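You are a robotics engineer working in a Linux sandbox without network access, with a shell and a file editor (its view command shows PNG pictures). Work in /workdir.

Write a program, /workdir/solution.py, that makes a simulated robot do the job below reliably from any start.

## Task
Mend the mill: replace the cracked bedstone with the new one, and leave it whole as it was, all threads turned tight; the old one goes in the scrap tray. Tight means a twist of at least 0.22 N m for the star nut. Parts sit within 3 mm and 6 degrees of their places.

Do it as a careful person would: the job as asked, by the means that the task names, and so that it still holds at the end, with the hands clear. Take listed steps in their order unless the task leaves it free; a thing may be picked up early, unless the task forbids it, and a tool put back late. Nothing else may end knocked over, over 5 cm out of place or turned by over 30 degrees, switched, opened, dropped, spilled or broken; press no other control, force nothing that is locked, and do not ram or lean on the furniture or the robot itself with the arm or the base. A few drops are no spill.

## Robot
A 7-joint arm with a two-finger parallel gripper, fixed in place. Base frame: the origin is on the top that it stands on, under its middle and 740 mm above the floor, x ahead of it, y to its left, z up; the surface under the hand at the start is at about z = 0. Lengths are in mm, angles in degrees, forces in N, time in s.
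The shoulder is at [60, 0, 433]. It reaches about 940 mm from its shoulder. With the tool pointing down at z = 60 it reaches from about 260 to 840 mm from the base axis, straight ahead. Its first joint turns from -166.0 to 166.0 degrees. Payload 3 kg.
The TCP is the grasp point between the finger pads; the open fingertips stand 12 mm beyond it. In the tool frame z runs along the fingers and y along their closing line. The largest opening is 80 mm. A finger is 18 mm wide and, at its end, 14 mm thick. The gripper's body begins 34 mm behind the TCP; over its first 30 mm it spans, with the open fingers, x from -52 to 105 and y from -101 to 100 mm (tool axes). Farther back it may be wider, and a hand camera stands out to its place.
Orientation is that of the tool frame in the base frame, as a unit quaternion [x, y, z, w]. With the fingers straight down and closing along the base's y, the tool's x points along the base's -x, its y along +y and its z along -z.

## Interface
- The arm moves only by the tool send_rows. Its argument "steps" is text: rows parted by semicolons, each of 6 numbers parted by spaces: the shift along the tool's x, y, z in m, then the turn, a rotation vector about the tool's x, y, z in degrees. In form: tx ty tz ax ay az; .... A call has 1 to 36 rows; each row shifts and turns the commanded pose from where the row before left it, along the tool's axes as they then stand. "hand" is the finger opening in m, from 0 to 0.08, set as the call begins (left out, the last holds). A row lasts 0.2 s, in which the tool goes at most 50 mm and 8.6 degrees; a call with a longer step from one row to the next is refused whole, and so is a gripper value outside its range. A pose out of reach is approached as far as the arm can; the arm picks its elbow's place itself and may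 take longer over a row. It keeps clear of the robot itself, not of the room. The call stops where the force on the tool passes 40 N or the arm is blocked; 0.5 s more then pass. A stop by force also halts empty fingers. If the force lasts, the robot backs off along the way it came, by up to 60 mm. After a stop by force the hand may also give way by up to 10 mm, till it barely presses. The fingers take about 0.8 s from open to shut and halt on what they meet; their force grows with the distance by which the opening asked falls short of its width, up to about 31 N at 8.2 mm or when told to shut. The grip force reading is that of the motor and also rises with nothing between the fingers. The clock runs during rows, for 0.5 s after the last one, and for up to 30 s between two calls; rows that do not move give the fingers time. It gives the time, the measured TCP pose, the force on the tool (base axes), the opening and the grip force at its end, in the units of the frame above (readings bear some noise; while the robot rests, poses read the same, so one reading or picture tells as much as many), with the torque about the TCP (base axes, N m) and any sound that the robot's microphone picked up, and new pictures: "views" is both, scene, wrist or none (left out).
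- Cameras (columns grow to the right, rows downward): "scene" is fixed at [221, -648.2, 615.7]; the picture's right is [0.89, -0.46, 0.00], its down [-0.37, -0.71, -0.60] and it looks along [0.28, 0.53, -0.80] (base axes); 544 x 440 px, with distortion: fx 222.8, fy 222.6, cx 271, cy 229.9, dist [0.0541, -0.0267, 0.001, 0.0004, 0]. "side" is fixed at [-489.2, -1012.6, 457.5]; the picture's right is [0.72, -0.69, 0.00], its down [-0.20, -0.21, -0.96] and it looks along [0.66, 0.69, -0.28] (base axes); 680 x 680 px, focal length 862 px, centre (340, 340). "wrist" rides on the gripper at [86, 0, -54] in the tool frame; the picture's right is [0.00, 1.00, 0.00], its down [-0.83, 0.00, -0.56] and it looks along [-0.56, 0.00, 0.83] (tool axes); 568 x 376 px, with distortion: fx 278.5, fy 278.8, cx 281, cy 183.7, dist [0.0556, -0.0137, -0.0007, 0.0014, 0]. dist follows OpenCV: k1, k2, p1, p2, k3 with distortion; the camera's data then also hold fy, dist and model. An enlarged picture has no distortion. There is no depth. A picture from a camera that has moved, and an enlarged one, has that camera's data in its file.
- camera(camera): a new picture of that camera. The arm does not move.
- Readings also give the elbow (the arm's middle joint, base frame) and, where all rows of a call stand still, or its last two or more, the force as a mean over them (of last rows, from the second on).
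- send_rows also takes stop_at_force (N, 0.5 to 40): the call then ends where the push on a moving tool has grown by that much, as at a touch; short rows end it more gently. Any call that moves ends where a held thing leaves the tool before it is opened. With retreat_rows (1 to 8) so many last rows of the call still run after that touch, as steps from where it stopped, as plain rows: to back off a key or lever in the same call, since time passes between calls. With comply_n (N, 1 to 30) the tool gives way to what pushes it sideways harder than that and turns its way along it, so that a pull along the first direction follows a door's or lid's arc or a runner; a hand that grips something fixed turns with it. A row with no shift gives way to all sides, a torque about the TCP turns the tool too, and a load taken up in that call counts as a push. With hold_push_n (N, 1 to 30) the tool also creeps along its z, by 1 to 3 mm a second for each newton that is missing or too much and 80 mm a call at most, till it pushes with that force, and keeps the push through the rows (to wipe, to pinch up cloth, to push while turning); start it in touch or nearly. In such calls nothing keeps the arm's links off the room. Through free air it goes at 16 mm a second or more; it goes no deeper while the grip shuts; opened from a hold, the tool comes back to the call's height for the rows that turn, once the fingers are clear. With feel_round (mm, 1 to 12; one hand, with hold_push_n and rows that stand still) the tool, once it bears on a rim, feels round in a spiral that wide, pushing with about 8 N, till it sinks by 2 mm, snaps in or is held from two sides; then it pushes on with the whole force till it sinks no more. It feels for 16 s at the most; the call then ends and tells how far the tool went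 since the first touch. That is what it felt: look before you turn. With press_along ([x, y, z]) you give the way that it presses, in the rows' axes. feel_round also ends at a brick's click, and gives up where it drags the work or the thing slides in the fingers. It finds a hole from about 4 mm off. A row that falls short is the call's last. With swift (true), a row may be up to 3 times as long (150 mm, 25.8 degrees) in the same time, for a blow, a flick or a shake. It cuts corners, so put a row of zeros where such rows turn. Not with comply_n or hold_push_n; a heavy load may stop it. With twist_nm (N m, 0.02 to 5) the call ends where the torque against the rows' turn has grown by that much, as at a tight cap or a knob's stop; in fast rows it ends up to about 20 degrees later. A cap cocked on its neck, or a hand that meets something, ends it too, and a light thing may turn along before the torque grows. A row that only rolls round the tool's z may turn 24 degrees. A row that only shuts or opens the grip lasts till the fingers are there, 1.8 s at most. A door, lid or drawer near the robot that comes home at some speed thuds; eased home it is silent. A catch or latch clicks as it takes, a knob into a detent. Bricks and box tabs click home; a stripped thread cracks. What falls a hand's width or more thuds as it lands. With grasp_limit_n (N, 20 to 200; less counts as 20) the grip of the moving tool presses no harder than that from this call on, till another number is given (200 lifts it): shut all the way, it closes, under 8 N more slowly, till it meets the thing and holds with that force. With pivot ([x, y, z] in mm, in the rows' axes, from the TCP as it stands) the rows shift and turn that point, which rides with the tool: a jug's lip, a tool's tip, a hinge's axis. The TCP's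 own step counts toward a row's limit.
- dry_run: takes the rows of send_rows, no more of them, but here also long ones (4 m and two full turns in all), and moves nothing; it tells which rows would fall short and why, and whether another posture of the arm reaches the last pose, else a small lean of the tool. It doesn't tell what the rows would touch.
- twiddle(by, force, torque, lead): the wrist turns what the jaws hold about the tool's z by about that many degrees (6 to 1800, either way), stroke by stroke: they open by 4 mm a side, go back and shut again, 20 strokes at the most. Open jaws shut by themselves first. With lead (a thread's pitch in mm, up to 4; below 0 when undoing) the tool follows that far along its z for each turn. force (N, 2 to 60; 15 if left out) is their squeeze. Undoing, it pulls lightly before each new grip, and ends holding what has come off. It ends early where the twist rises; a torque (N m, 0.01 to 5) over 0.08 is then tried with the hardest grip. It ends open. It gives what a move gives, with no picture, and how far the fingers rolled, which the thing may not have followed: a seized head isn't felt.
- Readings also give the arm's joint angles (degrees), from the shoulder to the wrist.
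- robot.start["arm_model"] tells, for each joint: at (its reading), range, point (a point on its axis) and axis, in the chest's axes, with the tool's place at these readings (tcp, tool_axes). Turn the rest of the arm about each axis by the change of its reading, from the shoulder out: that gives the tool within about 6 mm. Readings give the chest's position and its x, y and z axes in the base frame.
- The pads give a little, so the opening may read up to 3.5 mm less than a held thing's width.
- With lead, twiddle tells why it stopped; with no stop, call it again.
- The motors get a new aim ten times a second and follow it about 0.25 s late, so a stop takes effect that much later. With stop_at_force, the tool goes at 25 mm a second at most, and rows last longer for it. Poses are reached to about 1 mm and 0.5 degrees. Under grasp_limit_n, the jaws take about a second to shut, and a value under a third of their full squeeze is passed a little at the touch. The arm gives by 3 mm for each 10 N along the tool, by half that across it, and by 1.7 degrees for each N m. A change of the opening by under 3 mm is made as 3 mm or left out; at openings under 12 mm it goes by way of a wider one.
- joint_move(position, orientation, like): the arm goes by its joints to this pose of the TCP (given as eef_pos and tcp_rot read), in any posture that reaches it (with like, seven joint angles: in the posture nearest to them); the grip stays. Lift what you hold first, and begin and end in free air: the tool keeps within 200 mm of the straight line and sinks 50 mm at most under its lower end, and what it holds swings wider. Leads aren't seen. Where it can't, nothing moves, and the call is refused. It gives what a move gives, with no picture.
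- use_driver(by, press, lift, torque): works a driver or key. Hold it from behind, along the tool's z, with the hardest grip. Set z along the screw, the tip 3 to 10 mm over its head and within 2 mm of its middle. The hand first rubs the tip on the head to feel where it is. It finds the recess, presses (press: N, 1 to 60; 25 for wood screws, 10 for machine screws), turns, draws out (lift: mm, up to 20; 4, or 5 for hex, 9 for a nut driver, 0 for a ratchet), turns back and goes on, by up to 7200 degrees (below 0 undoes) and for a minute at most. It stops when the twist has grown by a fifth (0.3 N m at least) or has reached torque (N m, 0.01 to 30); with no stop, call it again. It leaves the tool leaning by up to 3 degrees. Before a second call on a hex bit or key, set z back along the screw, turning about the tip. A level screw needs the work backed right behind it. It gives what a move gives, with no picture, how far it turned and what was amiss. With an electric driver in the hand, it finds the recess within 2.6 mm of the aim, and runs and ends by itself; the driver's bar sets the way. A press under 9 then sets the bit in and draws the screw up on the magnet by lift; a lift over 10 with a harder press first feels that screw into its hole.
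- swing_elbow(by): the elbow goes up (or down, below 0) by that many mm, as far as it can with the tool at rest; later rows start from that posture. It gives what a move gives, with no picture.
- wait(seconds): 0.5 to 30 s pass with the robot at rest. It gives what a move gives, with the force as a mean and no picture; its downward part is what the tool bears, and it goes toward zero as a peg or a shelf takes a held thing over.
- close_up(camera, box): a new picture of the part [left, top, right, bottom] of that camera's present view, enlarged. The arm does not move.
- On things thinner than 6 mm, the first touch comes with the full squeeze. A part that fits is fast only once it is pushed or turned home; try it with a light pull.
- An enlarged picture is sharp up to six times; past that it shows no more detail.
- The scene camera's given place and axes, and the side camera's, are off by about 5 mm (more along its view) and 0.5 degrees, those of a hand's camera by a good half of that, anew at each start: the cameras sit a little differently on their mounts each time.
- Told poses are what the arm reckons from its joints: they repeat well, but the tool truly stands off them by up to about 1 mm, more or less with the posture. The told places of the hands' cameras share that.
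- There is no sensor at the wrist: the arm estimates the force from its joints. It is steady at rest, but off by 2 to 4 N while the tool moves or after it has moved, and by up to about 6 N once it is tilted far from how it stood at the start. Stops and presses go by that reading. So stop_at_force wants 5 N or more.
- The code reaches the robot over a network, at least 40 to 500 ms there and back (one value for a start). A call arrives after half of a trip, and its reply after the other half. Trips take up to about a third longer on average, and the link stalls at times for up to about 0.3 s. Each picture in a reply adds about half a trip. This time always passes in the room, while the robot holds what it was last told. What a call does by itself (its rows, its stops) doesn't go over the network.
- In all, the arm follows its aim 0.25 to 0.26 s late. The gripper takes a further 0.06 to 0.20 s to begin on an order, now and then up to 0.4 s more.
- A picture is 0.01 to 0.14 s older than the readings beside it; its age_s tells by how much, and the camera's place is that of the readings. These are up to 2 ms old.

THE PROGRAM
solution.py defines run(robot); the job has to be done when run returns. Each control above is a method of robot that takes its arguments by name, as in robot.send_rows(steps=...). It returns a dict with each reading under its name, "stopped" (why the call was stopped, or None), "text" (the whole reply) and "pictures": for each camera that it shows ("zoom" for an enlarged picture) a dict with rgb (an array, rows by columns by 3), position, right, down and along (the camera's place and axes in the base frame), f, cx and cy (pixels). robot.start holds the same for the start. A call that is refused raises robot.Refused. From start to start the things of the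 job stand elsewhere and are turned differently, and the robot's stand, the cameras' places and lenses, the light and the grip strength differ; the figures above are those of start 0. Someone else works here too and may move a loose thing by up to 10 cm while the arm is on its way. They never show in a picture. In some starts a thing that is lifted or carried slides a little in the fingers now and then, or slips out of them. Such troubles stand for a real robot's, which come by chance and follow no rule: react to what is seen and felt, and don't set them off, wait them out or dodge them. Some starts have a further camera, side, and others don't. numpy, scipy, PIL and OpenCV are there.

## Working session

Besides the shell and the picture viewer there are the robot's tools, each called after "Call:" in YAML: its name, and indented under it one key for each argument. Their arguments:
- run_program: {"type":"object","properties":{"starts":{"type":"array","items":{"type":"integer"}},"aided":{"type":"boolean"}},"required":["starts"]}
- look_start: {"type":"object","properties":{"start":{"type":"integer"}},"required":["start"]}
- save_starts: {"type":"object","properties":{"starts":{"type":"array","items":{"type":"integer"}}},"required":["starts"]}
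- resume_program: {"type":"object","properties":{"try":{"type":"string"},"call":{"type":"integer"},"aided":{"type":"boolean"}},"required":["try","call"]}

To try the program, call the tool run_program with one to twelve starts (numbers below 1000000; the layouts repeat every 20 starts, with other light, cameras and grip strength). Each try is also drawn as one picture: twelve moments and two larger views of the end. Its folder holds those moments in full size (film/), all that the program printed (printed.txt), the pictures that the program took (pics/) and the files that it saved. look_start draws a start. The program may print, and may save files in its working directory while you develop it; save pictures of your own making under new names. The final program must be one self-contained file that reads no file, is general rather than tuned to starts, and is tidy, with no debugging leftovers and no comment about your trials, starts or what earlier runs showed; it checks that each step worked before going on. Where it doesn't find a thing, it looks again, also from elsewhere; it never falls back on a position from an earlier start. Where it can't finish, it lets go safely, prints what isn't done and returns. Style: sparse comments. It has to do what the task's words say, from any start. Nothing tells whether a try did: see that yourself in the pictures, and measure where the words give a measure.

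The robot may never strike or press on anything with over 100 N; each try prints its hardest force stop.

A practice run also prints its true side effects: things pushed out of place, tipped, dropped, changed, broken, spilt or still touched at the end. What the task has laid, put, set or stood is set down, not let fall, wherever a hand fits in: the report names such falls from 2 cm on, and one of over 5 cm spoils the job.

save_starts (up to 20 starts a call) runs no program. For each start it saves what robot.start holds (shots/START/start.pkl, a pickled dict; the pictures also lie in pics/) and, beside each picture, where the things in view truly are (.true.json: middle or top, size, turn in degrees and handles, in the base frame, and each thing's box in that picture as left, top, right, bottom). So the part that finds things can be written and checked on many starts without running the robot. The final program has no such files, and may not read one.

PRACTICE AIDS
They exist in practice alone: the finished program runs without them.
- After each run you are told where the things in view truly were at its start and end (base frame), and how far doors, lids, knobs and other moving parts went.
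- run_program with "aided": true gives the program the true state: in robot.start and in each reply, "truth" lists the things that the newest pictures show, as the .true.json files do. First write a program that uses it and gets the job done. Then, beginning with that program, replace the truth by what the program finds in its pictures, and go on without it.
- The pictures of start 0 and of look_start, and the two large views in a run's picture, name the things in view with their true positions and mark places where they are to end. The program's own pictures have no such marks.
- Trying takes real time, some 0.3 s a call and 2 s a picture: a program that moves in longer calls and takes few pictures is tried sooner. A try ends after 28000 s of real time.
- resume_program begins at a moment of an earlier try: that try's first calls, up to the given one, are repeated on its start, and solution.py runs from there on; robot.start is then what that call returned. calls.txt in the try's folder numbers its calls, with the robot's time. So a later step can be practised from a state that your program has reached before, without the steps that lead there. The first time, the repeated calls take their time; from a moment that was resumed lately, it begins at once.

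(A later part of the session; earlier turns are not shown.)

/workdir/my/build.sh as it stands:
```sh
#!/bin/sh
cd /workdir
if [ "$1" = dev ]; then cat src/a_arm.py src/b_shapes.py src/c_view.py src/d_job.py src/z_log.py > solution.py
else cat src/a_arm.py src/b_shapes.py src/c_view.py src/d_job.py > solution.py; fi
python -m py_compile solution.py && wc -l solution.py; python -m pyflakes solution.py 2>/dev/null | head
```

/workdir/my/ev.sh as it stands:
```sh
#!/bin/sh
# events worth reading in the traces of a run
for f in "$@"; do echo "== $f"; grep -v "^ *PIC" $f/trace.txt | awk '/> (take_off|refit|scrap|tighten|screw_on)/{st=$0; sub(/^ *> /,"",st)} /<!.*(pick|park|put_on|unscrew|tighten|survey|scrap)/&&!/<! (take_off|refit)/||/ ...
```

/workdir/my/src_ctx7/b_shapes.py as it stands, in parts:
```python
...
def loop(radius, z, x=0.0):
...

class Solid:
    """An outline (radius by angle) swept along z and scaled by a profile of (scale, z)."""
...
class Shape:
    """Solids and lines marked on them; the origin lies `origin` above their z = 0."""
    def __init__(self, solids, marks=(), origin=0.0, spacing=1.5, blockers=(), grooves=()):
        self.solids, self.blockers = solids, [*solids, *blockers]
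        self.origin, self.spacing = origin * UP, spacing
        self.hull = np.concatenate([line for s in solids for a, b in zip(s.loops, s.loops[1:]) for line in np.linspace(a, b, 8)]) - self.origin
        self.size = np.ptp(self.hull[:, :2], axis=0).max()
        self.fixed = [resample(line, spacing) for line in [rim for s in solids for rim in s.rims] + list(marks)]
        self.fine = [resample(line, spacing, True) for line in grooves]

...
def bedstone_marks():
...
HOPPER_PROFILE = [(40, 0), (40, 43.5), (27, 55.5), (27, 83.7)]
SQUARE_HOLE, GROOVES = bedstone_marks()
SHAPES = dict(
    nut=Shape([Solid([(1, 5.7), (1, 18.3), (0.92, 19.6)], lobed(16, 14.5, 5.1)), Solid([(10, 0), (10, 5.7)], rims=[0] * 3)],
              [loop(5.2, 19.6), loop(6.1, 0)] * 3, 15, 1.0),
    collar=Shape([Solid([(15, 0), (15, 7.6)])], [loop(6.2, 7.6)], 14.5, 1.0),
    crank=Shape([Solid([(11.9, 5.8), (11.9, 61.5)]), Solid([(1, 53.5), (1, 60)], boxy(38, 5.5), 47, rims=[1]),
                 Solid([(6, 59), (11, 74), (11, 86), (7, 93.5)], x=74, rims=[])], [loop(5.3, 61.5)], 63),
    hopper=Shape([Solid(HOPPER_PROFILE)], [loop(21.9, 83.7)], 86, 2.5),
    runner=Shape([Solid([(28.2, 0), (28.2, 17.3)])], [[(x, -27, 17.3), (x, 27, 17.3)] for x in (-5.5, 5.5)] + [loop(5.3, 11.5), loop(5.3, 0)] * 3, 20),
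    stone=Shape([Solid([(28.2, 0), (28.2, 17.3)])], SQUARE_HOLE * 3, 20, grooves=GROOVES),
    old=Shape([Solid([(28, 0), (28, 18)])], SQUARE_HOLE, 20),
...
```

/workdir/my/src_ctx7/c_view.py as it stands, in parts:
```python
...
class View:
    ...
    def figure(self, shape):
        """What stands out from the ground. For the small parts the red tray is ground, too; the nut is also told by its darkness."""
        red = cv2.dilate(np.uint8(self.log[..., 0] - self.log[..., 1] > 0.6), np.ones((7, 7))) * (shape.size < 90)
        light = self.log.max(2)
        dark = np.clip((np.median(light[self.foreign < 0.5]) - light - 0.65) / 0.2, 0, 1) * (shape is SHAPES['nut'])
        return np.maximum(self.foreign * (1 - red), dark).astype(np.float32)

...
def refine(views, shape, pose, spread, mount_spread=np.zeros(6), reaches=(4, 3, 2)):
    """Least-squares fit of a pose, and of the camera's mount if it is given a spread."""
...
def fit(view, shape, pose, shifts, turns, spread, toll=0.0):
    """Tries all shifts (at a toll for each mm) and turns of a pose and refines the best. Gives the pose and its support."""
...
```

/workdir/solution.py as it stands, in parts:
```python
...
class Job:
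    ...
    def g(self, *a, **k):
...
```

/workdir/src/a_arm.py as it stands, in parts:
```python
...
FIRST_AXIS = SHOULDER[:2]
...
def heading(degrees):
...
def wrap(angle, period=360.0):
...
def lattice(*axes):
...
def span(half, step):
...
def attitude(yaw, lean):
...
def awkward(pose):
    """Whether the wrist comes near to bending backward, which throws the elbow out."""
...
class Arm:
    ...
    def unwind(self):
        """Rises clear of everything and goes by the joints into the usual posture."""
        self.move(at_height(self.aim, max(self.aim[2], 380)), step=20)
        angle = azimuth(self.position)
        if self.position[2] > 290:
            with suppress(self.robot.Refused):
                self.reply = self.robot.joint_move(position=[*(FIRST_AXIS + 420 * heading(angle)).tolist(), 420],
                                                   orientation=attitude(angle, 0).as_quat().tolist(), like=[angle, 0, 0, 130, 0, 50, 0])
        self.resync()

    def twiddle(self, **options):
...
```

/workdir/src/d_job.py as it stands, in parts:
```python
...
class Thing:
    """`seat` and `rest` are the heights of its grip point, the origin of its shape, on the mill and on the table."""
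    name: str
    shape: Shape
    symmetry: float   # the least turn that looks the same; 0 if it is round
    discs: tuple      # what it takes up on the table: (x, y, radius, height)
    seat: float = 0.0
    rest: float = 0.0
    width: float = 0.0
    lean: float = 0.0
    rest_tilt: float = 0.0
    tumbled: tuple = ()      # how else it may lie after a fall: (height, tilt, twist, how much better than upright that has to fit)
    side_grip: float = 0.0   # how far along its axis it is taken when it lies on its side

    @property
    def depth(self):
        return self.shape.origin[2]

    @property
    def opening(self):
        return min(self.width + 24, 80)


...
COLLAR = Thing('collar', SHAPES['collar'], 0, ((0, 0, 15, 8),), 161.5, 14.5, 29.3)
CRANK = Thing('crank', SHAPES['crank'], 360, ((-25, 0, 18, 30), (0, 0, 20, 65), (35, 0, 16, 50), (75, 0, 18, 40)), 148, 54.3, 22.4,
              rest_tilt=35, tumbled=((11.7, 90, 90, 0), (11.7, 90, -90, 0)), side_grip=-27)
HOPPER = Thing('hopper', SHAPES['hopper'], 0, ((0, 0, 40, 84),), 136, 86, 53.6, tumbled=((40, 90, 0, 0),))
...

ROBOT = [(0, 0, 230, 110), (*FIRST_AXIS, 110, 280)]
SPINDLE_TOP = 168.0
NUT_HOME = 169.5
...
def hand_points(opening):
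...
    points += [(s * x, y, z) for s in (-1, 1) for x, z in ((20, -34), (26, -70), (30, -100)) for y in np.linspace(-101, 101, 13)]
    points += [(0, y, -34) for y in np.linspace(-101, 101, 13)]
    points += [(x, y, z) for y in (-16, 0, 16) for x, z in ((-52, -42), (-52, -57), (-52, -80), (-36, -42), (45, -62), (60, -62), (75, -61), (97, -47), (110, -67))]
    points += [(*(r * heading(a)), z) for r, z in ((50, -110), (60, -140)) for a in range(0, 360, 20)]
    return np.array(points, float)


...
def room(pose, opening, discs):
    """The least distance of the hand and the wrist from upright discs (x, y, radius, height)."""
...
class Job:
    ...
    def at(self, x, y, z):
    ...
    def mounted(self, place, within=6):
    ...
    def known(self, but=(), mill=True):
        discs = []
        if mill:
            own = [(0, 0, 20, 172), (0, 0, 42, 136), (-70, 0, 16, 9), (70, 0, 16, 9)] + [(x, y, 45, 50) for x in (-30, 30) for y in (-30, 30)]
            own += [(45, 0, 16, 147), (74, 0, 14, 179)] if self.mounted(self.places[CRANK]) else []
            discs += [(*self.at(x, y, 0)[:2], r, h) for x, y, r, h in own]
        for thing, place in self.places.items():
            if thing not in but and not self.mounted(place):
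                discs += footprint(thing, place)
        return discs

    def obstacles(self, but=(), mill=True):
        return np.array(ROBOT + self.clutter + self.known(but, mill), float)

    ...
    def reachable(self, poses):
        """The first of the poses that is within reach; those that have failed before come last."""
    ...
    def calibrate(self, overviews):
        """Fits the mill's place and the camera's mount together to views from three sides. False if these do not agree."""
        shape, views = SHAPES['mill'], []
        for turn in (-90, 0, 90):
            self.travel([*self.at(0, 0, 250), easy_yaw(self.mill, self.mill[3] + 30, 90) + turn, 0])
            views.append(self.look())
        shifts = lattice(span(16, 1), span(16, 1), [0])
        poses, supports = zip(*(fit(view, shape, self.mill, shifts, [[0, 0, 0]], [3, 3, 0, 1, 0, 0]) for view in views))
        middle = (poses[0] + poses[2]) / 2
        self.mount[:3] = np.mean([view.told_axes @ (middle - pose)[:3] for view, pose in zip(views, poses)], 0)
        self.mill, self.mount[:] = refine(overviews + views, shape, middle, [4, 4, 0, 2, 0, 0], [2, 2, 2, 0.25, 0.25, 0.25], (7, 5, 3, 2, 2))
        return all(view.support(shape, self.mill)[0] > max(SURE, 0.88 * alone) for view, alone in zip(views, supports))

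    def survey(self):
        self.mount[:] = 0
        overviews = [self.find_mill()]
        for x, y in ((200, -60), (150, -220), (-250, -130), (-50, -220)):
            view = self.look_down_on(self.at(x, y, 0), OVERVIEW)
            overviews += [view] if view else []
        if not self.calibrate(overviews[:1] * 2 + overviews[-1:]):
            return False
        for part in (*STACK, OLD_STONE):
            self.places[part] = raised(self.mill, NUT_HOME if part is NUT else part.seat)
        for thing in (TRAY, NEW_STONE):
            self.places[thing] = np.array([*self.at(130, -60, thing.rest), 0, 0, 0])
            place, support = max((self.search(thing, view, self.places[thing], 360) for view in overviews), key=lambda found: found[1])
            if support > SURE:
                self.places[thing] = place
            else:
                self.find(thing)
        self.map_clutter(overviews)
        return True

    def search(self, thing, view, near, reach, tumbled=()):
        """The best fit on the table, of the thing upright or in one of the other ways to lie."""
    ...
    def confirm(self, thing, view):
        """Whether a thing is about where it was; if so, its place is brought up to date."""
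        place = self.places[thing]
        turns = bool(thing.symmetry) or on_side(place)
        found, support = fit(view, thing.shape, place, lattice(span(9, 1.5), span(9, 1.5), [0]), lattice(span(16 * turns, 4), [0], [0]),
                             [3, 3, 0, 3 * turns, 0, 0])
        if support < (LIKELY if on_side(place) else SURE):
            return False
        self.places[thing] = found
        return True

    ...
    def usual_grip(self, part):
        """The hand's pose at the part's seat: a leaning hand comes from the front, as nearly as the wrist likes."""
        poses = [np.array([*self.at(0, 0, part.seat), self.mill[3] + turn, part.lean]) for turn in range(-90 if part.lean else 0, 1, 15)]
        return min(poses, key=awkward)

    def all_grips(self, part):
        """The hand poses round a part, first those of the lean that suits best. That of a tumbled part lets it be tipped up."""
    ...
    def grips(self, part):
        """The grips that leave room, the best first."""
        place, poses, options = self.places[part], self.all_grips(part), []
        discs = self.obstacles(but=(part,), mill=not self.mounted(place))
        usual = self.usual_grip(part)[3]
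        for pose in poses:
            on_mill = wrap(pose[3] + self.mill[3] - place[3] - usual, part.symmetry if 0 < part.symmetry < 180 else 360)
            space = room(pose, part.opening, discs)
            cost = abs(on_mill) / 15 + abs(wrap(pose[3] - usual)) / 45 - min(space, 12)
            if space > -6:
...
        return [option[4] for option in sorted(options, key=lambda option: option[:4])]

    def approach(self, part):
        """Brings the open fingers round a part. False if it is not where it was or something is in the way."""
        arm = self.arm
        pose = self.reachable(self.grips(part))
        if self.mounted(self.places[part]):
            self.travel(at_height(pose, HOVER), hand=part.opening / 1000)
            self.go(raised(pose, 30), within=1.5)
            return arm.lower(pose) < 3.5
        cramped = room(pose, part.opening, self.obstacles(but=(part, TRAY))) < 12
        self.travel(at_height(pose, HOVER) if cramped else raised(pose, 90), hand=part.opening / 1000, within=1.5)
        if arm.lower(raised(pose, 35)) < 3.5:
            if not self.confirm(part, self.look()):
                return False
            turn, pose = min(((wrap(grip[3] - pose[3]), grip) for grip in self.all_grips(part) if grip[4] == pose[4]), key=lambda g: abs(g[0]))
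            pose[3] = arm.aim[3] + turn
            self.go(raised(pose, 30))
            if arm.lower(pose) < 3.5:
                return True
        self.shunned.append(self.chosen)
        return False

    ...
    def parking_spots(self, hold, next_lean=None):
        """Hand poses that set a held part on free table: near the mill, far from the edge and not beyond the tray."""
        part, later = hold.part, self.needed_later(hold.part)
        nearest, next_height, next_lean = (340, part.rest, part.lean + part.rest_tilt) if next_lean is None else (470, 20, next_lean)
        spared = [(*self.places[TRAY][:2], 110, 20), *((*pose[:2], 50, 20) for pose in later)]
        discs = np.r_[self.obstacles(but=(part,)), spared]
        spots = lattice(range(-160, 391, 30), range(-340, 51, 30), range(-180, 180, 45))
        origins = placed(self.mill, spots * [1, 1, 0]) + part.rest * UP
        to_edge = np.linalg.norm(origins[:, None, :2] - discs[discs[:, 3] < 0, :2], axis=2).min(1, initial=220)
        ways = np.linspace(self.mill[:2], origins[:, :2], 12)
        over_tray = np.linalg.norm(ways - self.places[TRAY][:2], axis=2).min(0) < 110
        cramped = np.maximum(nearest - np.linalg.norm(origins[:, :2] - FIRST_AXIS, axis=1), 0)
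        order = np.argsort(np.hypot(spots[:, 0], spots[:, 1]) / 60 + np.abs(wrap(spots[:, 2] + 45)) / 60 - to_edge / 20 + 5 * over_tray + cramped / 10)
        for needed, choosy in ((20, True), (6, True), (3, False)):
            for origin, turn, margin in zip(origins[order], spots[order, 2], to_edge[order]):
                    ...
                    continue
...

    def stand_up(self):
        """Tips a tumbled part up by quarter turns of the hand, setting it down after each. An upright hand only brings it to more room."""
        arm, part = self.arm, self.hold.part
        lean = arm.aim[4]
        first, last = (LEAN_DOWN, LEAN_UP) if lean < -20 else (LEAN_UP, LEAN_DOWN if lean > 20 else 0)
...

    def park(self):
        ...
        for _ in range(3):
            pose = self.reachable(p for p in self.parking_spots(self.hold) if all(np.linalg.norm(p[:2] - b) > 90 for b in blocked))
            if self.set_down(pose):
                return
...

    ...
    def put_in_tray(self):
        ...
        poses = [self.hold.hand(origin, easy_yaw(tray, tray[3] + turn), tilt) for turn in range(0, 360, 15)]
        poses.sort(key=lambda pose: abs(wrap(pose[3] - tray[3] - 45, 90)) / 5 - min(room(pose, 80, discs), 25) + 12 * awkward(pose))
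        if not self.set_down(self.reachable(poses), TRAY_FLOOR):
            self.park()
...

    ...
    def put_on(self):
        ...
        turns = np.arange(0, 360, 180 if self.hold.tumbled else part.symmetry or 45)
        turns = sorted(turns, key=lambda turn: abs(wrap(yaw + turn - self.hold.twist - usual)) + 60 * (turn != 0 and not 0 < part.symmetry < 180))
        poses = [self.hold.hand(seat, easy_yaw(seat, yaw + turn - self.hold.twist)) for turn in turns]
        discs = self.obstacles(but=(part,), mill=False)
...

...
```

```bash
cd /workdir && python - <<'E'
def edit(p,*pairs):
    s=open(p).read()
    for a,b in pairs:
        assert s.count(a)==1,(s.count(a),a); s=s.replace(a,b)
    open(p,'w').write(s)
edit('src/a_arm.py',
('''                                                   orientation=attitude(angle, 0).as_quat().tolist(), like=[angle, 0, 0, 130, 0, 50, 0])
''','''                                                   orientation=attitude(angle, 0).as_quat().tolist(),
                                                   like=[angle, 0, 0, 130, 0, 50, 0])
'''))
edit('src/b_shapes.py',
('''        self.hull = np.concatenate([line for s in solids for a, b in zip(s.loops, s.loops[1:]) for line in np.linspace(a, b, 8)]) - self.origin
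''','''        rings = [ring for s in solids for low, high in zip(s.loops, s.loops[1:]) for ring in np.linspace(low, high, 8)]
        self.hull = np.concatenate(rings) - self.origin
'''),
('''    runner=Shape([Solid([(28.2, 0), (28.2, 17.3)])], [[(x, -27, 17.3), (x, 27, 17.3)] for x in (-5.5, 5.5)] + [loop(5.3, 11.5), loop(5.3, 0)] * 3, 20),
''','''    runner=Shape([Solid([(28.2, 0), (28.2, 17.3)])], SLOT + [loop(5.3, 11.5), loop(5.3, 0)] * 3, 20),
'''),
('''SQUARE_HOLE, GROOVES = bedstone_marks()
''','''SLOT = [[(x, -27, 17.3), (x, 27, 17.3)] for x in (-5.5, 5.5)]
SQUARE_HOLE, GROOVES = bedstone_marks()
'''))
edit('src/c_view.py',
('''        """What stands out from the ground. For the small parts the red tray is ground, too; the nut is also told by its darkness."""
''','''        """What stands out from the ground. For small parts the red tray is ground, too; the nut is also told by its darkness."""
'''))
edit('src/d_job.py',
('''    tumbled: tuple = ()      # how else it may lie after a fall: (height, tilt, twist, how much better than upright that has to fit)
''','''    tumbled: tuple = ()      # how else it may lie after a fall: (height, tilt, twist, toll on its score)
'''),
('''CRANK = Thing('crank', SHAPES['crank'], 360, ((-25, 0, 18, 30), (0, 0, 20, 65), (35, 0, 16, 50), (75, 0, 18, 40)), 148, 54.3, 22.4,
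              rest_tilt=35, tumbled=''','''CRANK = Thing('crank', SHAPES['crank'], 360, ((-25, 0, 18, 30), (0, 0, 20, 65), (35, 0, 16, 50), (75, 0, 18, 40)),
              148, 54.3, 22.4, rest_tilt=35, tumbled='''),
('''    points = [(x, s * (opening / 2 + out), z) for x in (-9, 9) for s in (-1, 1) for out, z in ((-9, 12), (0, 12), (14, 12), (21, -4), (28, -20))]
    points += [(s * x, y, z) for s in (-1, 1) for x, z in ((20, -34), (26, -70), (30, -100)) for y in np.linspace(-101, 101, 13)]
    points += [(0, y, -34) for y in np.linspace(-101, 101, 13)]
    points += [(x, y, z) for y in (-16, 0, 16) for x, z in ((-52, -42), (-52, -57), (-52, -80), (-36, -42), (45, -62), (60, -62), (75, -61), (97, -47), (110, -67))]
    points += [(*(r * heading(a)), z) for r, z in ((50, -110), (60, -140)) for a in range(0, 360, 20)]
''','''    """The hand's outline in the tool frame, with the way that its fingers sweep as they shut."""
    finger = (-9, 12), (0, 12), (14, 12), (21, -4), (28, -20)
    palm = (0, -34), (20, -34), (26, -70), (30, -100)
    fittings = (-52, -42), (-52, -57), (-52, -80), (-36, -42), (45, -62), (60, -62), (75, -61), (97, -47), (110, -67)
    points = [(x, side * (opening / 2 + out), z) for x in (-9, 9) for side in (-1, 1) for out, z in finger]
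    points += [(side * x, y, z) for side in (-1, 1) for x, z in palm for y in np.linspace(-101, 101, 13)]
    points += [(x, y, z) for y in (-16, 0, 16) for x, z in fittings]
    points += [(*(r * heading(angle)), z) for r, z in ((50, -110), (60, -140)) for angle in range(0, 360, 20)]
'''),
('''            own = [(0, 0, 20, 172), (0, 0, 42, 136), (-70, 0, 16, 9), (70, 0, 16, 9)] + [(x, y, 45, 50) for x in (-30, 30) for y in (-30, 30)]
            own += [(45, 0, 16, 147), (74, 0, 14, 179)] if self.mounted(self.places[CRANK]) else []
''','''            own = MILL_DISCS + (CRANK_DISCS if self.mounted(self.places[CRANK]) else [])
'''),
('''ROBOT = [(0, 0, 230, 110), (*FIRST_AXIS, 110, 280)]
''','''ROBOT_DISCS = [(0, 0, 230, 110), (*FIRST_AXIS, 110, 280)]
MILL_DISCS = [(0, 0, 20, 172), (0, 0, 42, 136), (-70, 0, 16, 9), (70, 0, 16, 9), *lattice((-30, 30), (-30, 30), [45], [50])]
CRANK_DISCS = [(45, 0, 16, 147), (74, 0, 14, 179)]
'''),
('np.array(ROBOT + self.clutter','np.array(ROBOT_DISCS + self.clutter'),
('''        self.mill, self.mount[:] = refine(overviews + views, shape, middle, [4, 4, 0, 2, 0, 0], [2, 2, 2, 0.25, 0.25, 0.25], (7, 5, 3, 2, 2))
''','''        self.mill, self.mount[:] = refine(overviews + views, shape, middle, [4, 4, 0, 2, 0, 0], [2, 2, 2, 0.25, 0.25, 0.25],
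                                          reaches=(7, 5, 3, 2, 2))
'''),
('''            place, support = max((self.search(thing, view, self.places[thing], 360) for view in overviews), key=lambda found: found[1])
''','''            sightings = [self.search(thing, view, self.places[thing], 360) for view in overviews]
            place, support = max(sightings, key=lambda found: found[1])
'''),
('''        found, support = fit(view, thing.shape, place, lattice(span(9, 1.5), span(9, 1.5), [0]), lattice(span(16 * turns, 4), [0], [0]),
                             [3, 3, 0, 3 * turns, 0, 0])
''','''        found, support = fit(view, thing.shape, place, lattice(span(9, 1.5), span(9, 1.5), [0]),
                             lattice(span(16 * turns, 4), [0], [0]), [3, 3, 0, 3 * turns, 0, 0])
'''),
('''        poses = [np.array([*self.at(0, 0, part.seat), self.mill[3] + turn, part.lean]) for turn in range(-90 if part.lean else 0, 1, 15)]
        return min(poses, key=awkward)
''','''        turns = range(-90 if part.lean else 0, 1, 15)
        return min((np.array([*self.at(0, 0, part.seat), self.mill[3] + turn, part.lean]) for turn in turns), key=awkward)
'''),
('''                options.append((-min(space, 3 if part.lean or place[4] > 45 else 9), awkward(pose), abs(pose[4] - poses[0][4]), cost, pose))
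''','''                options.append((-min(space, ample), awkward(pose), abs(pose[4] - poses[0][4]), cost, pose))
'''),
('''        usual = self.usual_grip(part)[3]
        for pose in poses:
''','''        usual, ample = self.usual_grip(part)[3], 3 if part.lean or place[4] > 45 else 9
        for pose in poses:
'''),
('''            turn, pose = min(((wrap(grip[3] - pose[3]), grip) for grip in self.all_grips(part) if grip[4] == pose[4]), key=lambda g: abs(g[0]))
            pose[3] = arm.aim[3] + turn
''','''            alike = [grip for grip in self.all_grips(part) if grip[4] == pose[4]]
            pose = min(alike, key=lambda grip: abs(wrap(grip[3] - arm.aim[3])))
            pose[3] = arm.aim[3] + wrap(pose[3] - arm.aim[3])
'''),
('''        nearest, next_height, next_lean = (340, part.rest, part.lean + part.rest_tilt) if next_lean is None else (470, 20, next_lean)
''','''        nearest, next_height = (340, part.rest) if next_lean is None else (470, 20)
        next_lean = part.lean + part.rest_tilt if next_lean is None else next_lean
'''),
('''        order = np.argsort(np.hypot(spots[:, 0], spots[:, 1]) / 60 + np.abs(wrap(spots[:, 2] + 45)) / 60 - to_edge / 20 + 5 * over_tray + cramped / 10)
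''','''        effort = np.hypot(spots[:, 0], spots[:, 1]) + np.abs(wrap(spots[:, 2] + 45))
        order = np.argsort(effort / 60 - to_edge / 20 + 5 * over_tray + cramped / 10)
'''),
('''        """Tips a tumbled part up by quarter turns of the hand, setting it down after each. An upright hand only brings it to more room."""
''','''        """Tips a tumbled part up by quarter turns of the hand, setting it down after each.
        An upright hand only brings it to more room."""
'''),
('''            pose = self.reachable(p for p in self.parking_spots(self.hold) if all(np.linalg.norm(p[:2] - b) > 90 for b in blocked))
''','''            spots = self.parking_spots(self.hold)
            pose = self.reachable(spot for spot in spots if all(np.linalg.norm(spot[:2] - other) > 90 for other in blocked))
'''),
('''        poses.sort(key=lambda pose: abs(wrap(pose[3] - tray[3] - 45, 90)) / 5 - min(room(pose, 80, discs), 25) + 12 * awkward(pose))
''','''        poses.sort(key=lambda p: abs(wrap(p[3] - tray[3] - 45, 90)) / 5 - min(room(p, 80, discs), 25) + 12 * awkward(p))
'''),
('''        turns = sorted(turns, key=lambda turn: abs(wrap(yaw + turn - self.hold.twist - usual)) + 60 * (turn != 0 and not 0 < part.symmetry < 180))
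''','''        toll = 0 if 0 < part.symmetry < 180 else 60
        turns = sorted(turns, key=lambda turn: abs(wrap(yaw + turn - self.hold.twist - usual)) + toll * (turn != 0))
'''),
)
E
my/build.sh; awk 'length>130' solution.py; sed -n '/^@dataclass(frozen/,/^class Job/p' solution.py | head -70
```

```text
1370 solution.py
@dataclass(frozen=True, eq=False)
class Thing:
    """`seat` and `rest` are the heights of its grip point, the origin of its shape, on the mill and on the table."""
    name: str
    shape: Shape
    symmetry: float   # the least turn that looks the same; 0 if it is round
    discs: tuple      # what it takes up on the table: (x, y, radius, height)
    seat: float = 0.0
    rest: float = 0.0
    width: float = 0.0
    lean: float = 0.0
    rest_tilt: float = 0.0
    tumbled: tuple = ()      # how else it may lie after a fall: (height, tilt, twist, toll on its score)
    side_grip: float = 0.0   # how far along its axis it is taken when it lies on its side

    @property
    def depth(self):
        return self.shape.origin[2]

    @property
    def opening(self):
        return min(self.width + 24, 80)


NUT = Thing('star nut', SHAPES['nut'], 60, ((0, 0, 20, 20),), 178.5, 15, 35.7,
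            tumbled=((4.6, 180, 0, -0.04), (17.7, 90, 30, 0)), side_grip=4)
COLLAR = Thing('collar', SHAPES['collar'], 0, ((0, 0, 15, 8),), 161.5, 14.5, 29.3)
CRANK = Thing('crank', SHAPES['crank'], 360, ((-25, 0, 18, 30), (0, 0, 20, 65), (35, 0, 16, 50), (75, 0, 18, 40)),
              148, 54.3, 22.4, rest_tilt=35, tumbled=((11.7, 90, 90, 0), (11.7, 90, -90, 0)), side_grip=-27)
HOPPER = Thing('hopper', SHAPES['hopper'], 0, ((0, 0, 40, 84),), 136, 86, 53.6, tumbled=((40, 90, 0, 0),))
# The spindle is too long for an upright hand to reach the stones.
RUNNER = Thing('runner stone', SHAPES['runner'], 180, ((0, 0, 28, 18),), 92.5, 20, 55.5, lean=45,
               tumbled=((-2.7, 180, 0, 0.06), (28, 90, 0, 0)))
NEW_STONE = replace(RUNNER, name='new bedstone', shape=SHAPES['stone'], symmetry=90, seat=74.5)
OLD_STONE = replace(NEW_STONE, name='cracked bedstone', shape=SHAPES['old'], tumbled=RUNNER.tumbled[1:])
TRAY_FLOOR = 4.0
TRAY_WALLS = [(x, y, 6, 27) for x, y in lattice(span(56, 8), span(56, 8)) if 56 in (abs(x), abs(y))]
TRAY = Thing('scrap tray', SHAPES['tray'], 90, ((0, 0, 50, TRAY_FLOOR), *TRAY_WALLS))
STACK = (NUT, COLLAR, CRANK, HOPPER, RUNNER)

ROBOT_DISCS = [(0, 0, 230, 110), (*FIRST_AXIS, 110, 280)]
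MILL_DISCS = [(0, 0, 20, 172), (0, 0, 42, 136), (-70, 0, 16, 9), (70, 0, 16, 9), *lattice((-30, 30), (-30, 30), [45], [50])]
CRANK_DISCS = [(45, 0, 16, 147), (74, 0, 14, 179)]
SPINDLE_TOP = 168.0
NUT_HOME = 169.5
PITCH = 1.5
STROKE = 240
SNUG = 0.33
TIGHT = 0.45
HOVER = 225.0
OVERVIEW = 420.0
LIKELY, SURE, BEYOND_DOUBT = 0.38, 0.5, 0.62
LEAN_UP, LEAN_DOWN = 50.0, -35.0   # as far as the hand can lean close to the table
TAPS = [(0, 0), *((1.3, a) for a in (0, 180, 60, 240, 120, 300)), (0, 0), *((2.5, a) for a in range(0, 360, 36))]


@dataclass
class Hold:
    part: Thing
    offset: np.ndarray   # the part's origin in the tool frame
    lean: float          # the hand's lean with the part upright
    twist: float         # the part's yaw less the hand's
    tumbled: bool = False

    def hand(self, origin, yaw, tilt=0.0):
        lean = self.lean + tilt
        return np.array([*(origin[:3] - attitude(yaw, lean).apply(self.offset)), yaw, lean])

    def pose(self, arm):
        return np.array([*(arm.position + arm.rotation.apply(self.offset)), arm.aim[3], arm.aim[4] - self.lean, self.twist])
```

```bash
cd /workdir && my/build.sh dev
```

```text
1469 solution.py
```

Call:
run_program:
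  starts: [312,313,314,315,316,317,318,319,333,335,338,339]
  aided: false

```text
start 312: the program ran to its end; ended at 779 s after 418 calls; force stops 0; side effects: none; picture: runs/044_start312/film.png
truly, at the start (base frame, mm): new bedstone middle [563.0, -103.0, 9.0], turned -100.0 degrees; mill hopper middle [500.0, 58.0, 92.0], turned 0.0 degrees; mill crank middle [537.0, 58.0, 132.0], turned 0.0 degrees; brass collar middle [500.0, 58.0, 150.0], turned 0.0 degrees; star nut middle [500.0, 58.0, 164.0], turned 0.0 degrees; scrap tray top [810.0, 38.0, 4.0], turned 0.0 degrees
truly, at the end (base frame, mm): new bedstone middle [500.0, 58.0, 64.0], turned -90.0 degrees; runner stone middle [500.0, 58.0, 82.0], turned 0.0 degrees; mill hopper middle [501.0, 58.0, 92.0], turned 1.0 degrees; mill crank middle [536.0, 58.0, 132.0], turned -1.0 degrees; brass collar middle [499.0, 58.0, 150.0], turned -15.0 degrees; star nut middle [500.0, 58.0, 164.0], turned -15.0 degrees; cracked bedstone middle [809.0, 40.0, 13.0], turned -30.0 degrees; scrap tray top [810.0, 38.0, 4.0], turned 0.0 degrees; leaflet middle [527.0, 339.0, 133.0], turned 0.0 degrees; peg board middle [210.0, 128.0, 27.0], turned 0.0 degrees; scrap tray middle [810.0, 38.0, 13.0], turned 0.0 degrees
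The mill is mended.

start 313: the program ran to its end; ended at 761 s after 438 calls; force stops 0; side effects: none; picture: runs/044_start313/film.png
truly, at the start (base frame, mm): new bedstone middle [401.0, 296.0, 9.0], turned -160.0 degrees; runner stone middle [171.0, 324.0, 81.0], turned 45.0 degrees; mill hopper middle [171.0, 324.0, 92.0], turned 45.0 degrees; mill crank middle [197.0, 350.0, 132.0], turned 45.0 degrees; brass collar middle [171.0, 324.0, 150.0], turned 45.0 degrees; star nut middle [171.0, 324.0, 164.0], turned 45.0 degrees; scrap tray top [313.0, 467.0, 4.0], turned -108.0 degrees
truly, at the end (base frame, mm): new bedstone middle [171.0, 324.0, 64.0], turned -134.0 degrees; runner stone middle [171.0, 324.0, 82.0], turned 44.0 degrees; mill hopper middle [171.0, 324.0, 92.0], turned 46.0 degrees; mill crank middle [197.0, 349.0, 132.0], turned 44.0 degrees; brass collar middle [171.0, 323.0, 150.0], turned 45.0 degrees; star nut middle [171.0, 324.0, 164.0], turned 29.0 degrees; cracked bedstone middle [317.0, 469.0, 13.0], turned 101.0 degrees; scrap tray top [312.0, 467.0, 4.0], turned -108.0 degrees; scrap tray middle [312.0, 467.0, 13.0], turned -108.0 degrees; leaflet middle [50.0, 610.0, 133.0], turned 37.0 degrees; peg board middle [-83.0, 169.0, 27.0], turned 45.0 degrees
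The mill is mended.

start 314: the program ran to its end; ended at 899 s after 464 calls; force stops 0; side effects: none; picture: runs/044_start314/film.png
truly, at the start (base frame, mm): new bedstone middle [591.0, 137.0, 9.0], turned 67.0 degrees; mill hopper middle [350.0, 108.0, 92.0], turned 0.0 degrees; mill crank middle [387.0, 108.0, 132.0], turned 0.0 degrees; brass collar middle [350.0, 108.0, 150.0], turned 0.0 degrees; star nut middle [350.0, 108.0, 164.0], turned 0.0 degrees; scrap tray top [585.0, -18.0, 4.0], turned -80.0 degrees; leaflet middle [297.0, 401.0, 133.0], turned -13.0 degrees
truly, at the end (base frame, mm): new bedstone middle [350.0, 108.0, 64.0], turned 90.0 degrees; runner stone middle [350.0, 109.0, 82.0], turned -180.0 degrees; mill hopper middle [351.0, 108.0, 92.0], turned -3.0 degrees; mill crank middle [386.0, 107.0, 132.0], turned -1.0 degrees; brass collar middle [349.0, 108.0, 150.0], turned -4.0 degrees; star nut middle [350.0, 108.0, 164.0], turned -19.0 degrees; cracked bedstone middle [587.0, -17.0, 13.0], turned 145.0 degrees; scrap tray top [585.0, -18.0, 4.0], turned -80.0 degrees; leaflet middle [297.0, 402.0, 133.0], turned -13.0 degrees; scrap tray middle [585.0, -18.0, 13.0], turned -80.0 degrees; peg board middle [60.0, 178.0, 27.0], turned 0.0 degrees
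The mill is mended.

start 315: the program ran to its end; ended at 855 s after 438 calls; force stops 0; side effects: none; picture: runs/044_start315/film.png
truly, at the start (base frame, mm): new bedstone middle [450.0, 15.0, 9.0], turned 105.0 degrees; runner stone middle [450.0, 158.0, 81.0], turned 0.0 degrees; mill hopper middle [450.0, 158.0, 92.0], turned 0.0 degrees; mill crank middle [487.0, 158.0, 132.0], turned 0.0 degrees; brass collar middle [450.0, 158.0, 150.0], turned 0.0 degrees; star nut middle [450.0, 158.0, 164.0], turned 0.0 degrees; scrap tray top [760.0, 138.0, 4.0], turned 0.0 degrees; leaflet middle [542.0, 384.0, 133.0], turned 6.0 degrees; peg board middle [160.0, 228.0, 27.0], turned 0.0 degrees
truly, at the end (base frame, mm): new bedstone middle [450.0, 159.0, 64.0], turned 90.0 degrees; runner stone middle [450.0, 159.0, 82.0], turned 0.0 degrees; mill hopper middle [451.0, 159.0, 92.0], turned 0.0 degrees; mill crank middle [486.0, 158.0, 132.0], turned -1.0 degrees; brass collar middle [449.0, 158.0, 150.0], turned 36.0 degrees; star nut middle [450.0, 158.0, 164.0], turned 42.0 degrees; cracked bedstone middle [761.0, 135.0, 13.0], turned -44.0 degrees; scrap tray top [761.0, 139.0, 4.0], turned 0.0 degrees; leaflet middle [542.0, 384.0, 133.0], turned 6.0 degrees; peg board middle [160.0, 228.0, 27.0], turned 0.0 degrees; scrap tray middle [761.0, 139.0, 13.0], turned 0.0 degrees
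The mill is mended.

start 316: the program ran to its end; ended at 800 s after 402 calls; force stops 0; side effects: none; picture: runs/044_start316/film.png
truly, at the start (base frame, mm): new bedstone middle [421.0, -404.0, 9.0], turned -120.0 degrees; runner stone middle [501.0, -277.0, 81.0], turned -45.0 degrees; mill hopper middle [501.0, -277.0, 92.0], turned -45.0 degrees; mill crank middle [526.0, -303.0, 132.0], turned -45.0 degrees; brass collar middle [501.0, -277.0, 150.0], turned -45.0 degrees; star nut middle [501.0, -277.0, 164.0], turned -45.0 degrees; scrap tray top [706.0, -511.0, 4.0], turned -45.0 degrees; peg board middle [345.0, -23.0, 27.0], turned -45.0 degrees; leaflet middle [677.0, -107.0, 133.0], turned -48.0 degrees
truly, at the end (base frame, mm): new bedstone middle [501.0, -278.0, 64.0], turned -135.0 degrees; runner stone middle [500.0, -278.0, 82.0], turned -45.0 degrees; mill hopper middle [500.0, -278.0, 92.0], turned -45.0 degrees; mill crank middle [526.0, -303.0, 132.0], turned -46.0 degrees; brass collar middle [500.0, -277.0, 150.0], turned -54.0 degrees; star nut middle [501.0, -277.0, 164.0], turned -3.0 degrees; cracked bedstone middle [705.0, -509.0, 13.0], turned -75.0 degrees; scrap tray top [706.0, -511.0, 4.0], turned -45.0 degrees; leaflet middle [677.0, -107.0, 133.0], turned -48.0 degrees; peg board middle [345.0, -23.0, 27.0], turned -45.0 degrees; scrap tray middle [706.0, -511.0, 13.0], turned -45.0 degrees
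The mill is mended.

start 317: the program ran to its end; ended at 872 s after 404 calls; force stops 0; side effects: none; picture: runs/044_start317/film.png
truly, at the start (base frame, mm): new bedstone middle [574.0, -173.0, 9.0], turned 73.0 degrees; runner stone middle [430.0, -65.0, 81.0], turned -45.0 degrees; mill hopper middle [430.0, -65.0, 92.0], turned -45.0 degrees; mill crank middle [456.0, -91.0, 132.0], turned -45.0 degrees; brass collar middle [430.0, -65.0, 150.0], turned -45.0 degrees; star nut middle [430.0, -65.0, 164.0], turned -45.0 degrees; scrap tray top [635.0, -299.0, 4.0], turned -45.0 degrees; leaflet middle [670.0, 65.0, 133.0], turned -31.0 degrees
truly, at the end (base frame, mm): new bedstone middle [430.0, -65.0, 64.0], turned 45.0 degrees; runner stone middle [430.0, -65.0, 82.0], turned -45.0 degrees; mill hopper middle [430.0, -65.0, 92.0], turned -45.0 degrees; mill crank middle [455.0, -91.0, 132.0], turned -46.0 degrees; brass collar middle [429.0, -65.0, 150.0], turned -45.0 degrees; star nut middle [430.0, -65.0, 164.0], turned -60.0 degrees; cracked bedstone middle [637.0, -292.0, 13.0], turned 165.0 degrees; scrap tray top [635.0, -299.0, 4.0], turned -45.0 degrees; leaflet middle [670.0, 65.0, 133.0], turned -31.0 degrees; peg board middle [275.0, 189.0, 27.0], turned -45.0 degrees; scrap tray middle [635.0, -299.0, 13.0], turned -45.0 degrees
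The mill is mended.

start 318: the program ran to its end; ended at 787 s after 425 calls; force stops 0; side effects: none; picture: runs/044_start318/film.png
truly, at the start (base frame, mm): new bedstone middle [489.0, -330.0, 9.0], turned -154.0 degrees; mill hopper middle [430.0, -207.0, 92.0], turned -45.0 degrees; mill crank middle [456.0, -232.0, 132.0], turned -45.0 degrees; brass collar middle [430.0, -207.0, 150.0], turned -45.0 degrees; star nut middle [430.0, -207.0, 164.0], turned -45.0 degrees; scrap tray top [635.0, -440.0, 4.0], turned -45.0 degrees
truly, at the end (base frame, mm): new bedstone middle [430.0, -207.0, 64.0], turned 136.0 degrees; runner stone middle [430.0, -207.0, 82.0], turned -45.0 degrees; mill hopper middle [431.0, -207.0, 92.0], turned -45.0 degrees; mill crank middle [455.0, -232.0, 132.0], turned -45.0 degrees; brass collar middle [429.0, -206.0, 150.0], turned -46.0 degrees; star nut middle [430.0, -207.0, 164.0], turned -60.0 degrees; cracked bedstone middle [633.0, -440.0, 13.0], turned -90.0 degrees; scrap tray top [636.0, -440.0, 4.0], turned -45.0 degrees; leaflet middle [586.0, 32.0, 133.0], turned -39.0 degrees; peg board middle [275.0, 48.0, 27.0], turned -45.0 degrees; scrap tray middle [636.0, -440.0, 13.0], turned -45.0 degrees
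The mill is mended.

start 319: the program ran to its end; ended at 751 s after 417 calls; force stops 0; side effects: none; picture: runs/044_start319/film.png
truly, at the start (base frame, mm): new bedstone middle [584.0, 113.0, 9.0], turned -90.0 degrees; runner stone middle [450.0, 158.0, 81.0], turned 0.0 degrees; mill hopper middle [450.0, 158.0, 92.0], turned 0.0 degrees; mill crank middle [487.0, 158.0, 132.0], turned 0.0 degrees; brass collar middle [450.0, 158.0, 150.0], turned 0.0 degrees; star nut middle [450.0, 158.0, 164.0], turned 0.0 degrees; scrap tray top [760.0, 138.0, 4.0], turned 0.0 degrees
truly, at the end (base frame, mm): new bedstone middle [450.0, 158.0, 64.0], turned -180.0 degrees; runner stone middle [449.0, 159.0, 82.0], turned 0.0 degrees; mill hopper middle [450.0, 158.0, 92.0], turned 0.0 degrees; mill crank middle [486.0, 158.0, 132.0], turned 0.0 degrees; brass collar middle [450.0, 158.0, 150.0], turned 1.0 degrees; star nut middle [450.0, 158.0, 164.0], turned -23.0 degrees; cracked bedstone middle [760.0, 138.0, 13.0], turned -45.0 degrees; scrap tray top [760.0, 138.0, 4.0], turned 0.0 degrees; leaflet middle [583.0, 444.0, 133.0], turned -8.0 degrees; peg board middle [160.0, 228.0, 27.0], turned 0.0 degrees; scrap tray middle [760.0, 138.0, 13.0], turned 0.0 degrees
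The mill is mended.

start 333: the program ran to its end; ended at 773 s after 424 calls; force stops 0; side effects: none; picture: runs/044_start333/film.png
truly, at the start (base frame, mm): new bedstone middle [401.0, 296.0, 9.0], turned -160.0 degrees; runner stone middle [171.0, 324.0, 81.0], turned 45.0 degrees; mill hopper middle [171.0, 324.0, 92.0], turned 45.0 degrees; mill crank middle [197.0, 350.0, 132.0], turned 45.0 degrees; brass collar middle [171.0, 324.0, 150.0], turned 45.0 degrees; star nut middle [171.0, 324.0, 164.0], turned 45.0 degrees; scrap tray top [313.0, 467.0, 4.0], turned -108.0 degrees
truly, at the end (base frame, mm): new bedstone middle [171.0, 323.0, 64.0], turned -135.0 degrees; runner stone middle [171.0, 324.0, 82.0], turned 45.0 degrees; mill hopper middle [171.0, 322.0, 92.0], turned 46.0 degrees; mill crank middle [197.0, 349.0, 132.0], turned 45.0 degrees; brass collar middle [171.0, 323.0, 150.0], turned 43.0 degrees; star nut middle [171.0, 324.0, 164.0], turned 28.0 degrees; cracked bedstone middle [316.0, 468.0, 13.0], turned 102.0 degrees; scrap tray top [313.0, 467.0, 4.0], turned -108.0 degrees; scrap tray middle [313.0, 467.0, 13.0], turned -108.0 degrees; leaflet middle [50.0, 610.0, 133.0], turned 37.0 degrees; peg board middle [-83.0, 169.0, 27.0], turned 45.0 degrees
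The mill is mended.

start 335: the program ran to its end; ended at 721 s after 423 calls; force stops 0; side effects: none; picture: runs/044_start335/film.png
truly, at the start (base frame, mm): new bedstone middle [450.0, 15.0, 9.0], turned 105.0 degrees; runner stone middle [450.0, 158.0, 81.0], turned 0.0 degrees; mill hopper middle [450.0, 158.0, 92.0], turned 0.0 degrees; mill crank middle [487.0, 158.0, 132.0], turned 0.0 degrees; brass collar middle [450.0, 158.0, 150.0], turned 0.0 degrees; star nut middle [450.0, 158.0, 164.0], turned 0.0 degrees; scrap tray top [760.0, 138.0, 4.0], turned 0.0 degrees
truly, at the end (base frame, mm): new bedstone middle [450.0, 158.0, 64.0], turned 90.0 degrees; runner stone middle [450.0, 158.0, 82.0], turned -3.0 degrees; mill hopper middle [450.0, 159.0, 92.0], turned 0.0 degrees; mill crank middle [486.0, 158.0, 132.0], turned 0.0 degrees; brass collar middle [449.0, 159.0, 150.0], turned 0.0 degrees; star nut middle [450.0, 158.0, 164.0], turned 40.0 degrees; cracked bedstone middle [759.0, 139.0, 13.0], turned -45.0 degrees; scrap tray top [761.0, 139.0, 4.0], turned 0.0 degrees; leaflet middle [542.0, 384.0, 133.0], turned 6.0 degrees; peg board middle [160.0, 228.0, 27.0], turned 0.0 degrees; scrap tray middle [761.0, 139.0, 13.0], turned 0.0 degrees
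The mill is mended.

start 338: the program ran to its end; ended at 709 s after 407 calls; force stops 0; side effects: none; picture: runs/044_start338/film.png
truly, at the start (base frame, mm): new bedstone middle [489.0, -330.0, 9.0], turned -154.0 degrees; runner stone middle [430.0, -207.0, 81.0], turned -45.0 degrees; mill hopper middle [430.0, -207.0, 92.0], turned -45.0 degrees; mill crank middle [456.0, -232.0, 132.0], turned -45.0 degrees; brass collar middle [430.0, -207.0, 150.0], turned -45.0 degrees; star nut middle [430.0, -207.0, 164.0], turned -45.0 degrees; scrap tray top [635.0, -440.0, 4.0], turned -45.0 degrees; leaflet middle [586.0, 32.0, 133.0], turned -39.0 degrees
truly, at the end (base frame, mm): new bedstone middle [430.0, -207.0, 64.0], turned 135.0 degrees; runner stone middle [429.0, -207.0, 82.0], turned -45.0 degrees; mill hopper middle [429.0, -205.0, 92.0], turned -45.0 degrees; mill crank middle [455.0, -233.0, 132.0], turned -45.0 degrees; brass collar middle [430.0, -206.0, 150.0], turned -47.0 degrees; star nut middle [430.0, -207.0, 164.0], turned -62.0 degrees; cracked bedstone middle [637.0, -438.0, 13.0], turned -90.0 degrees; scrap tray top [635.0, -440.0, 4.0], turned -45.0 degrees; leaflet middle [586.0, 32.0, 133.0], turned -39.0 degrees; peg board middle [275.0, 48.0, 27.0], turned -45.0 degrees; scrap tray middle [635.0, -440.0, 13.0], turned -45.0 degrees
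The mill is mended.

start 339: the program ran to its end; ended at 715 s after 409 calls; force stops 0; side effects: none; picture: runs/044_start339/film.png
truly, at the start (base frame, mm): new bedstone middle [584.0, 113.0, 9.0], turned -90.0 degrees; mill hopper middle [450.0, 158.0, 92.0], turned 0.0 degrees; mill crank middle [487.0, 158.0, 132.0], turned 0.0 degrees; brass collar middle [450.0, 158.0, 150.0], turned 0.0 degrees; star nut middle [450.0, 158.0, 164.0], turned 0.0 degrees; scrap tray top [760.0, 138.0, 4.0], turned 0.0 degrees
truly, at the end (base frame, mm): new bedstone middle [450.0, 158.0, 64.0], turned -179.0 degrees; runner stone middle [450.0, 158.0, 82.0], turned 0.0 degrees; mill hopper middle [451.0, 159.0, 92.0], turned 0.0 degrees; mill crank middle [486.0, 158.0, 132.0], turned 0.0 degrees; brass collar middle [450.0, 158.0, 150.0], turned -1.0 degrees; star nut middle [450.0, 158.0, 164.0], turned -17.0 degrees; cracked bedstone middle [760.0, 139.0, 13.0], turned -45.0 degrees; scrap tray top [761.0, 139.0, 4.0], turned 0.0 degrees; leaflet middle [583.0, 444.0, 133.0], turned -8.0 degrees; peg board middle [160.0, 228.0, 27.0], turned 0.0 degrees; scrap tray middle [761.0, 139.0, 13.0], turned 0.0 degrees
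The mill is mended.
```

```bash
cd /workdir; wc -l solution.py; python my/t39.py | grep "^044"; my/ev.sh runs/044_* | grep -v "> find\|approach False" | cut -c1-170
```

```text
1469 solution.py
044_start314 take_off collar        d 300 z 105 -> d 302 z  14 tilt   0 The mill 
044_start314 take_off runner stone  d 252 z 107 -> d 184 z  -3 tilt 180 The mill 
044_start315 refit collar           d 289 z 226 -> d 321 z  14 tilt   0 The mill 
044_start316 take_off runner stone  d 207 z 109 -> d 207 z  20 tilt   0 The mill 
044_start335 refit collar           d 323 z 135 -> d 323 z  14 tilt   0 The mill 
== runs/044_start312
== runs/044_start313
== runs/044_start314
take_off collar: 207s step [460.8,-172.0,105.0,-45.0,-0.1] e [0.0,0.0,0.0] F [-2.0,-0.1,-0.9] Tz 0.23 gap 0.0 sw 11 stopped in row 5: the held thing left the tool; the co
take_off collar: <! park Slipped('the collar slips out of the fingers')
take_off runner stone: 313s step [370.2,-144.1,106.9,-89.9,45.2] e [0.0,0.0,0.0] F [-0.6,1.3,-0.3] Tz 0.19 gap 45.5 sw 18 stopped in row 5: the held thing left the tool; 
take_off runner stone: <! park Slipped('the runner stone slips out of the fingers')
refit runner stone: < refit False 
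== runs/044_start315
refit collar: 596s step [686.7,-6.7,225.7,-40.4,-0.2] e [0.0,0.0,0.0] F [2.4,-0.4,-0.1] Tz -0.02 gap 0.0 sw 11 stopped in row 9: the held thing left the tool; the command
refit collar: <! put_on Slipped('the collar slips out of the fingers')
== runs/044_start316
take_off runner stone: 321s step [294.9,-297.1,109.0,-90.0,44.8] e [0.0,0.0,0.0] F [2.8,1.8,0.1] Tz 0.32 gap 24.5 sw 5 stopped in row 5: the held thing left the tool; the
take_off runner stone: <! park Slipped('the runner stone slips out of the fingers')
== runs/044_start317
== runs/044_start318
refit collar: < confirm False [459.4,-460.1,14.5,-135.0,0.0,0.0]
== runs/044_start319
== runs/044_start333
refit runner stone: 443s roll,pause,hold_push_n,press_along,feel_round [171.8,324.0,91.0,-29.6,45.3] e [0.0,0.0,0.0] F [-3.4,-0.3,1.5] Tz -0.09 gap 55.3 sw 10 stopped in 
== runs/044_start335
refit collar: <! put_on Slipped('the collar slips out of the fingers')
== runs/044_start338
== runs/044_start339
```

```bash
cd /workdir && for d in runs/04[34]_*; do echo -n "${d#runs/} "; awk '/> tighten/{f=1} f&&/< twist_at/{printf "%s ", $3}' $d/trace.txt | awk '{b=($1+$2+$3+$4)/4; m=0; for(i=NF-5;i<=NF;i++) if(i>4) m+=$i; printf "n=%d base %.2f last6 %.2f\n", NF-4, b, m/6}'; done
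```

```text
043_start300 n=6 base -0.03 last6 0.44
043_start301 n=12 base -0.04 last6 0.48
043_start302 n=7 base -0.19 last6 0.28
043_start303 n=11 base -0.03 last6 0.46
043_start304 n=8 base -0.03 last6 0.48
043_start305 n=13 base 0.03 last6 0.49
043_start306 n=5 base 0.21 last6 0.71
043_start307 n=6 base 0.05 last6 0.54
043_start308 n=6 base -0.10 last6 0.38
043_start309 n=9 base -0.04 last6 0.44
043_start310 n=13 base 0.08 last6 0.54
043_start311 n=8 base 0.15 last6 0.62
044_start312 n=7 base -0.04 last6 0.47
044_start313 n=37 base 0.11 last6 0.56
044_start314 n=25 base 0.17 last6 0.62
044_start315 n=7 base 0.02 last6 0.47
044_start316 n=6 base 0.13 last6 0.60
044_start317 n=6 base 0.08 last6 0.56
044_start318 n=8 base -0.03 last6 0.43
044_start319 n=16 base -0.17 last6 0.34
044_start333 n=9 base -0.07 last6 0.45
044_start335 n=5 base -0.13 last6 0.35
044_start338 n=6 base 0.03 last6 0.51
044_start339 n=8 base -0.06 last6 0.43
```

```bash
cd /workdir && cat my/exp4.py; cat my/snap.py; for r in 042_start252 042_start257 042_start254; do python my/snap.py $r | tail -7; done
```

```text
def run(robot):
    job = restore(robot, '037_start213', 2); arm = job.arm; arm.resync()
    job.places[NUT] = np.array([215.9, 304.7, 15, 186, 0, 0])
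    try:
        job.find(NUT)
        print(job.places[NUT].round(1), TRUTH.get('star nut'))
        job.persist(job.refit, NUT)
    except Exception: traceback.print_exc(file=TRACE); print('FAILED')
    finally:
        pickle.dump(ITEMS, open('log.pkl', 'wb'))
import pickle,sys,numpy as np
run=sys.argv[1]; S=pickle.load(open(f'/workdir/runs/{run}/snaps.pkl','rb'))
calls=[l.split() for l in open(f'/workdir/runs/{run}/calls.txt')]
for s in S:
    c=[c for c in calls if abs(float(c[1])-s['clock'])<0.06 and c[3]!='dry_run']
    print(s['index'],round(s['clock'],1),'call',c[-1][0] if c else None,end='; ')
if len(sys.argv)>2:
    s=[s for s in S if s['index']==int(sys.argv[2])][0]
    for n,p in s['places'].items(): print('\n',n,np.round(p),end='')
0 0.0 call None; 1 34.1 call 27; 2 163.9 call 88; 3 190.8 call 107; 4 218.4 call 127; 5 259.6 call 150; 6 296.4 call 173; 7 343.8 call 203; 8 391.4 call 231; 9 430.9 call 258; 10 467.7 call 284; 0 0.0 call None; 1 27.6 call 23; 2 158.4 call 84; 3 187.5 call 106; 4 221.2 call 127; 5 254.3 call 149; 6 285.1 call 170; 7 393.5 call 236; 8 482.1 call 289; 0 0.0 call None; 1 25.6 call 23; 2 218.7 call 102; 3 259.4 call 125; 4 300.3 call 148; 5 341.7 call 168; 6 374.9 call 188; 7 556.4 call 268; 8 639.1 call 318; 9 677.6 call 344; 10 720.0 call 372; 
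```

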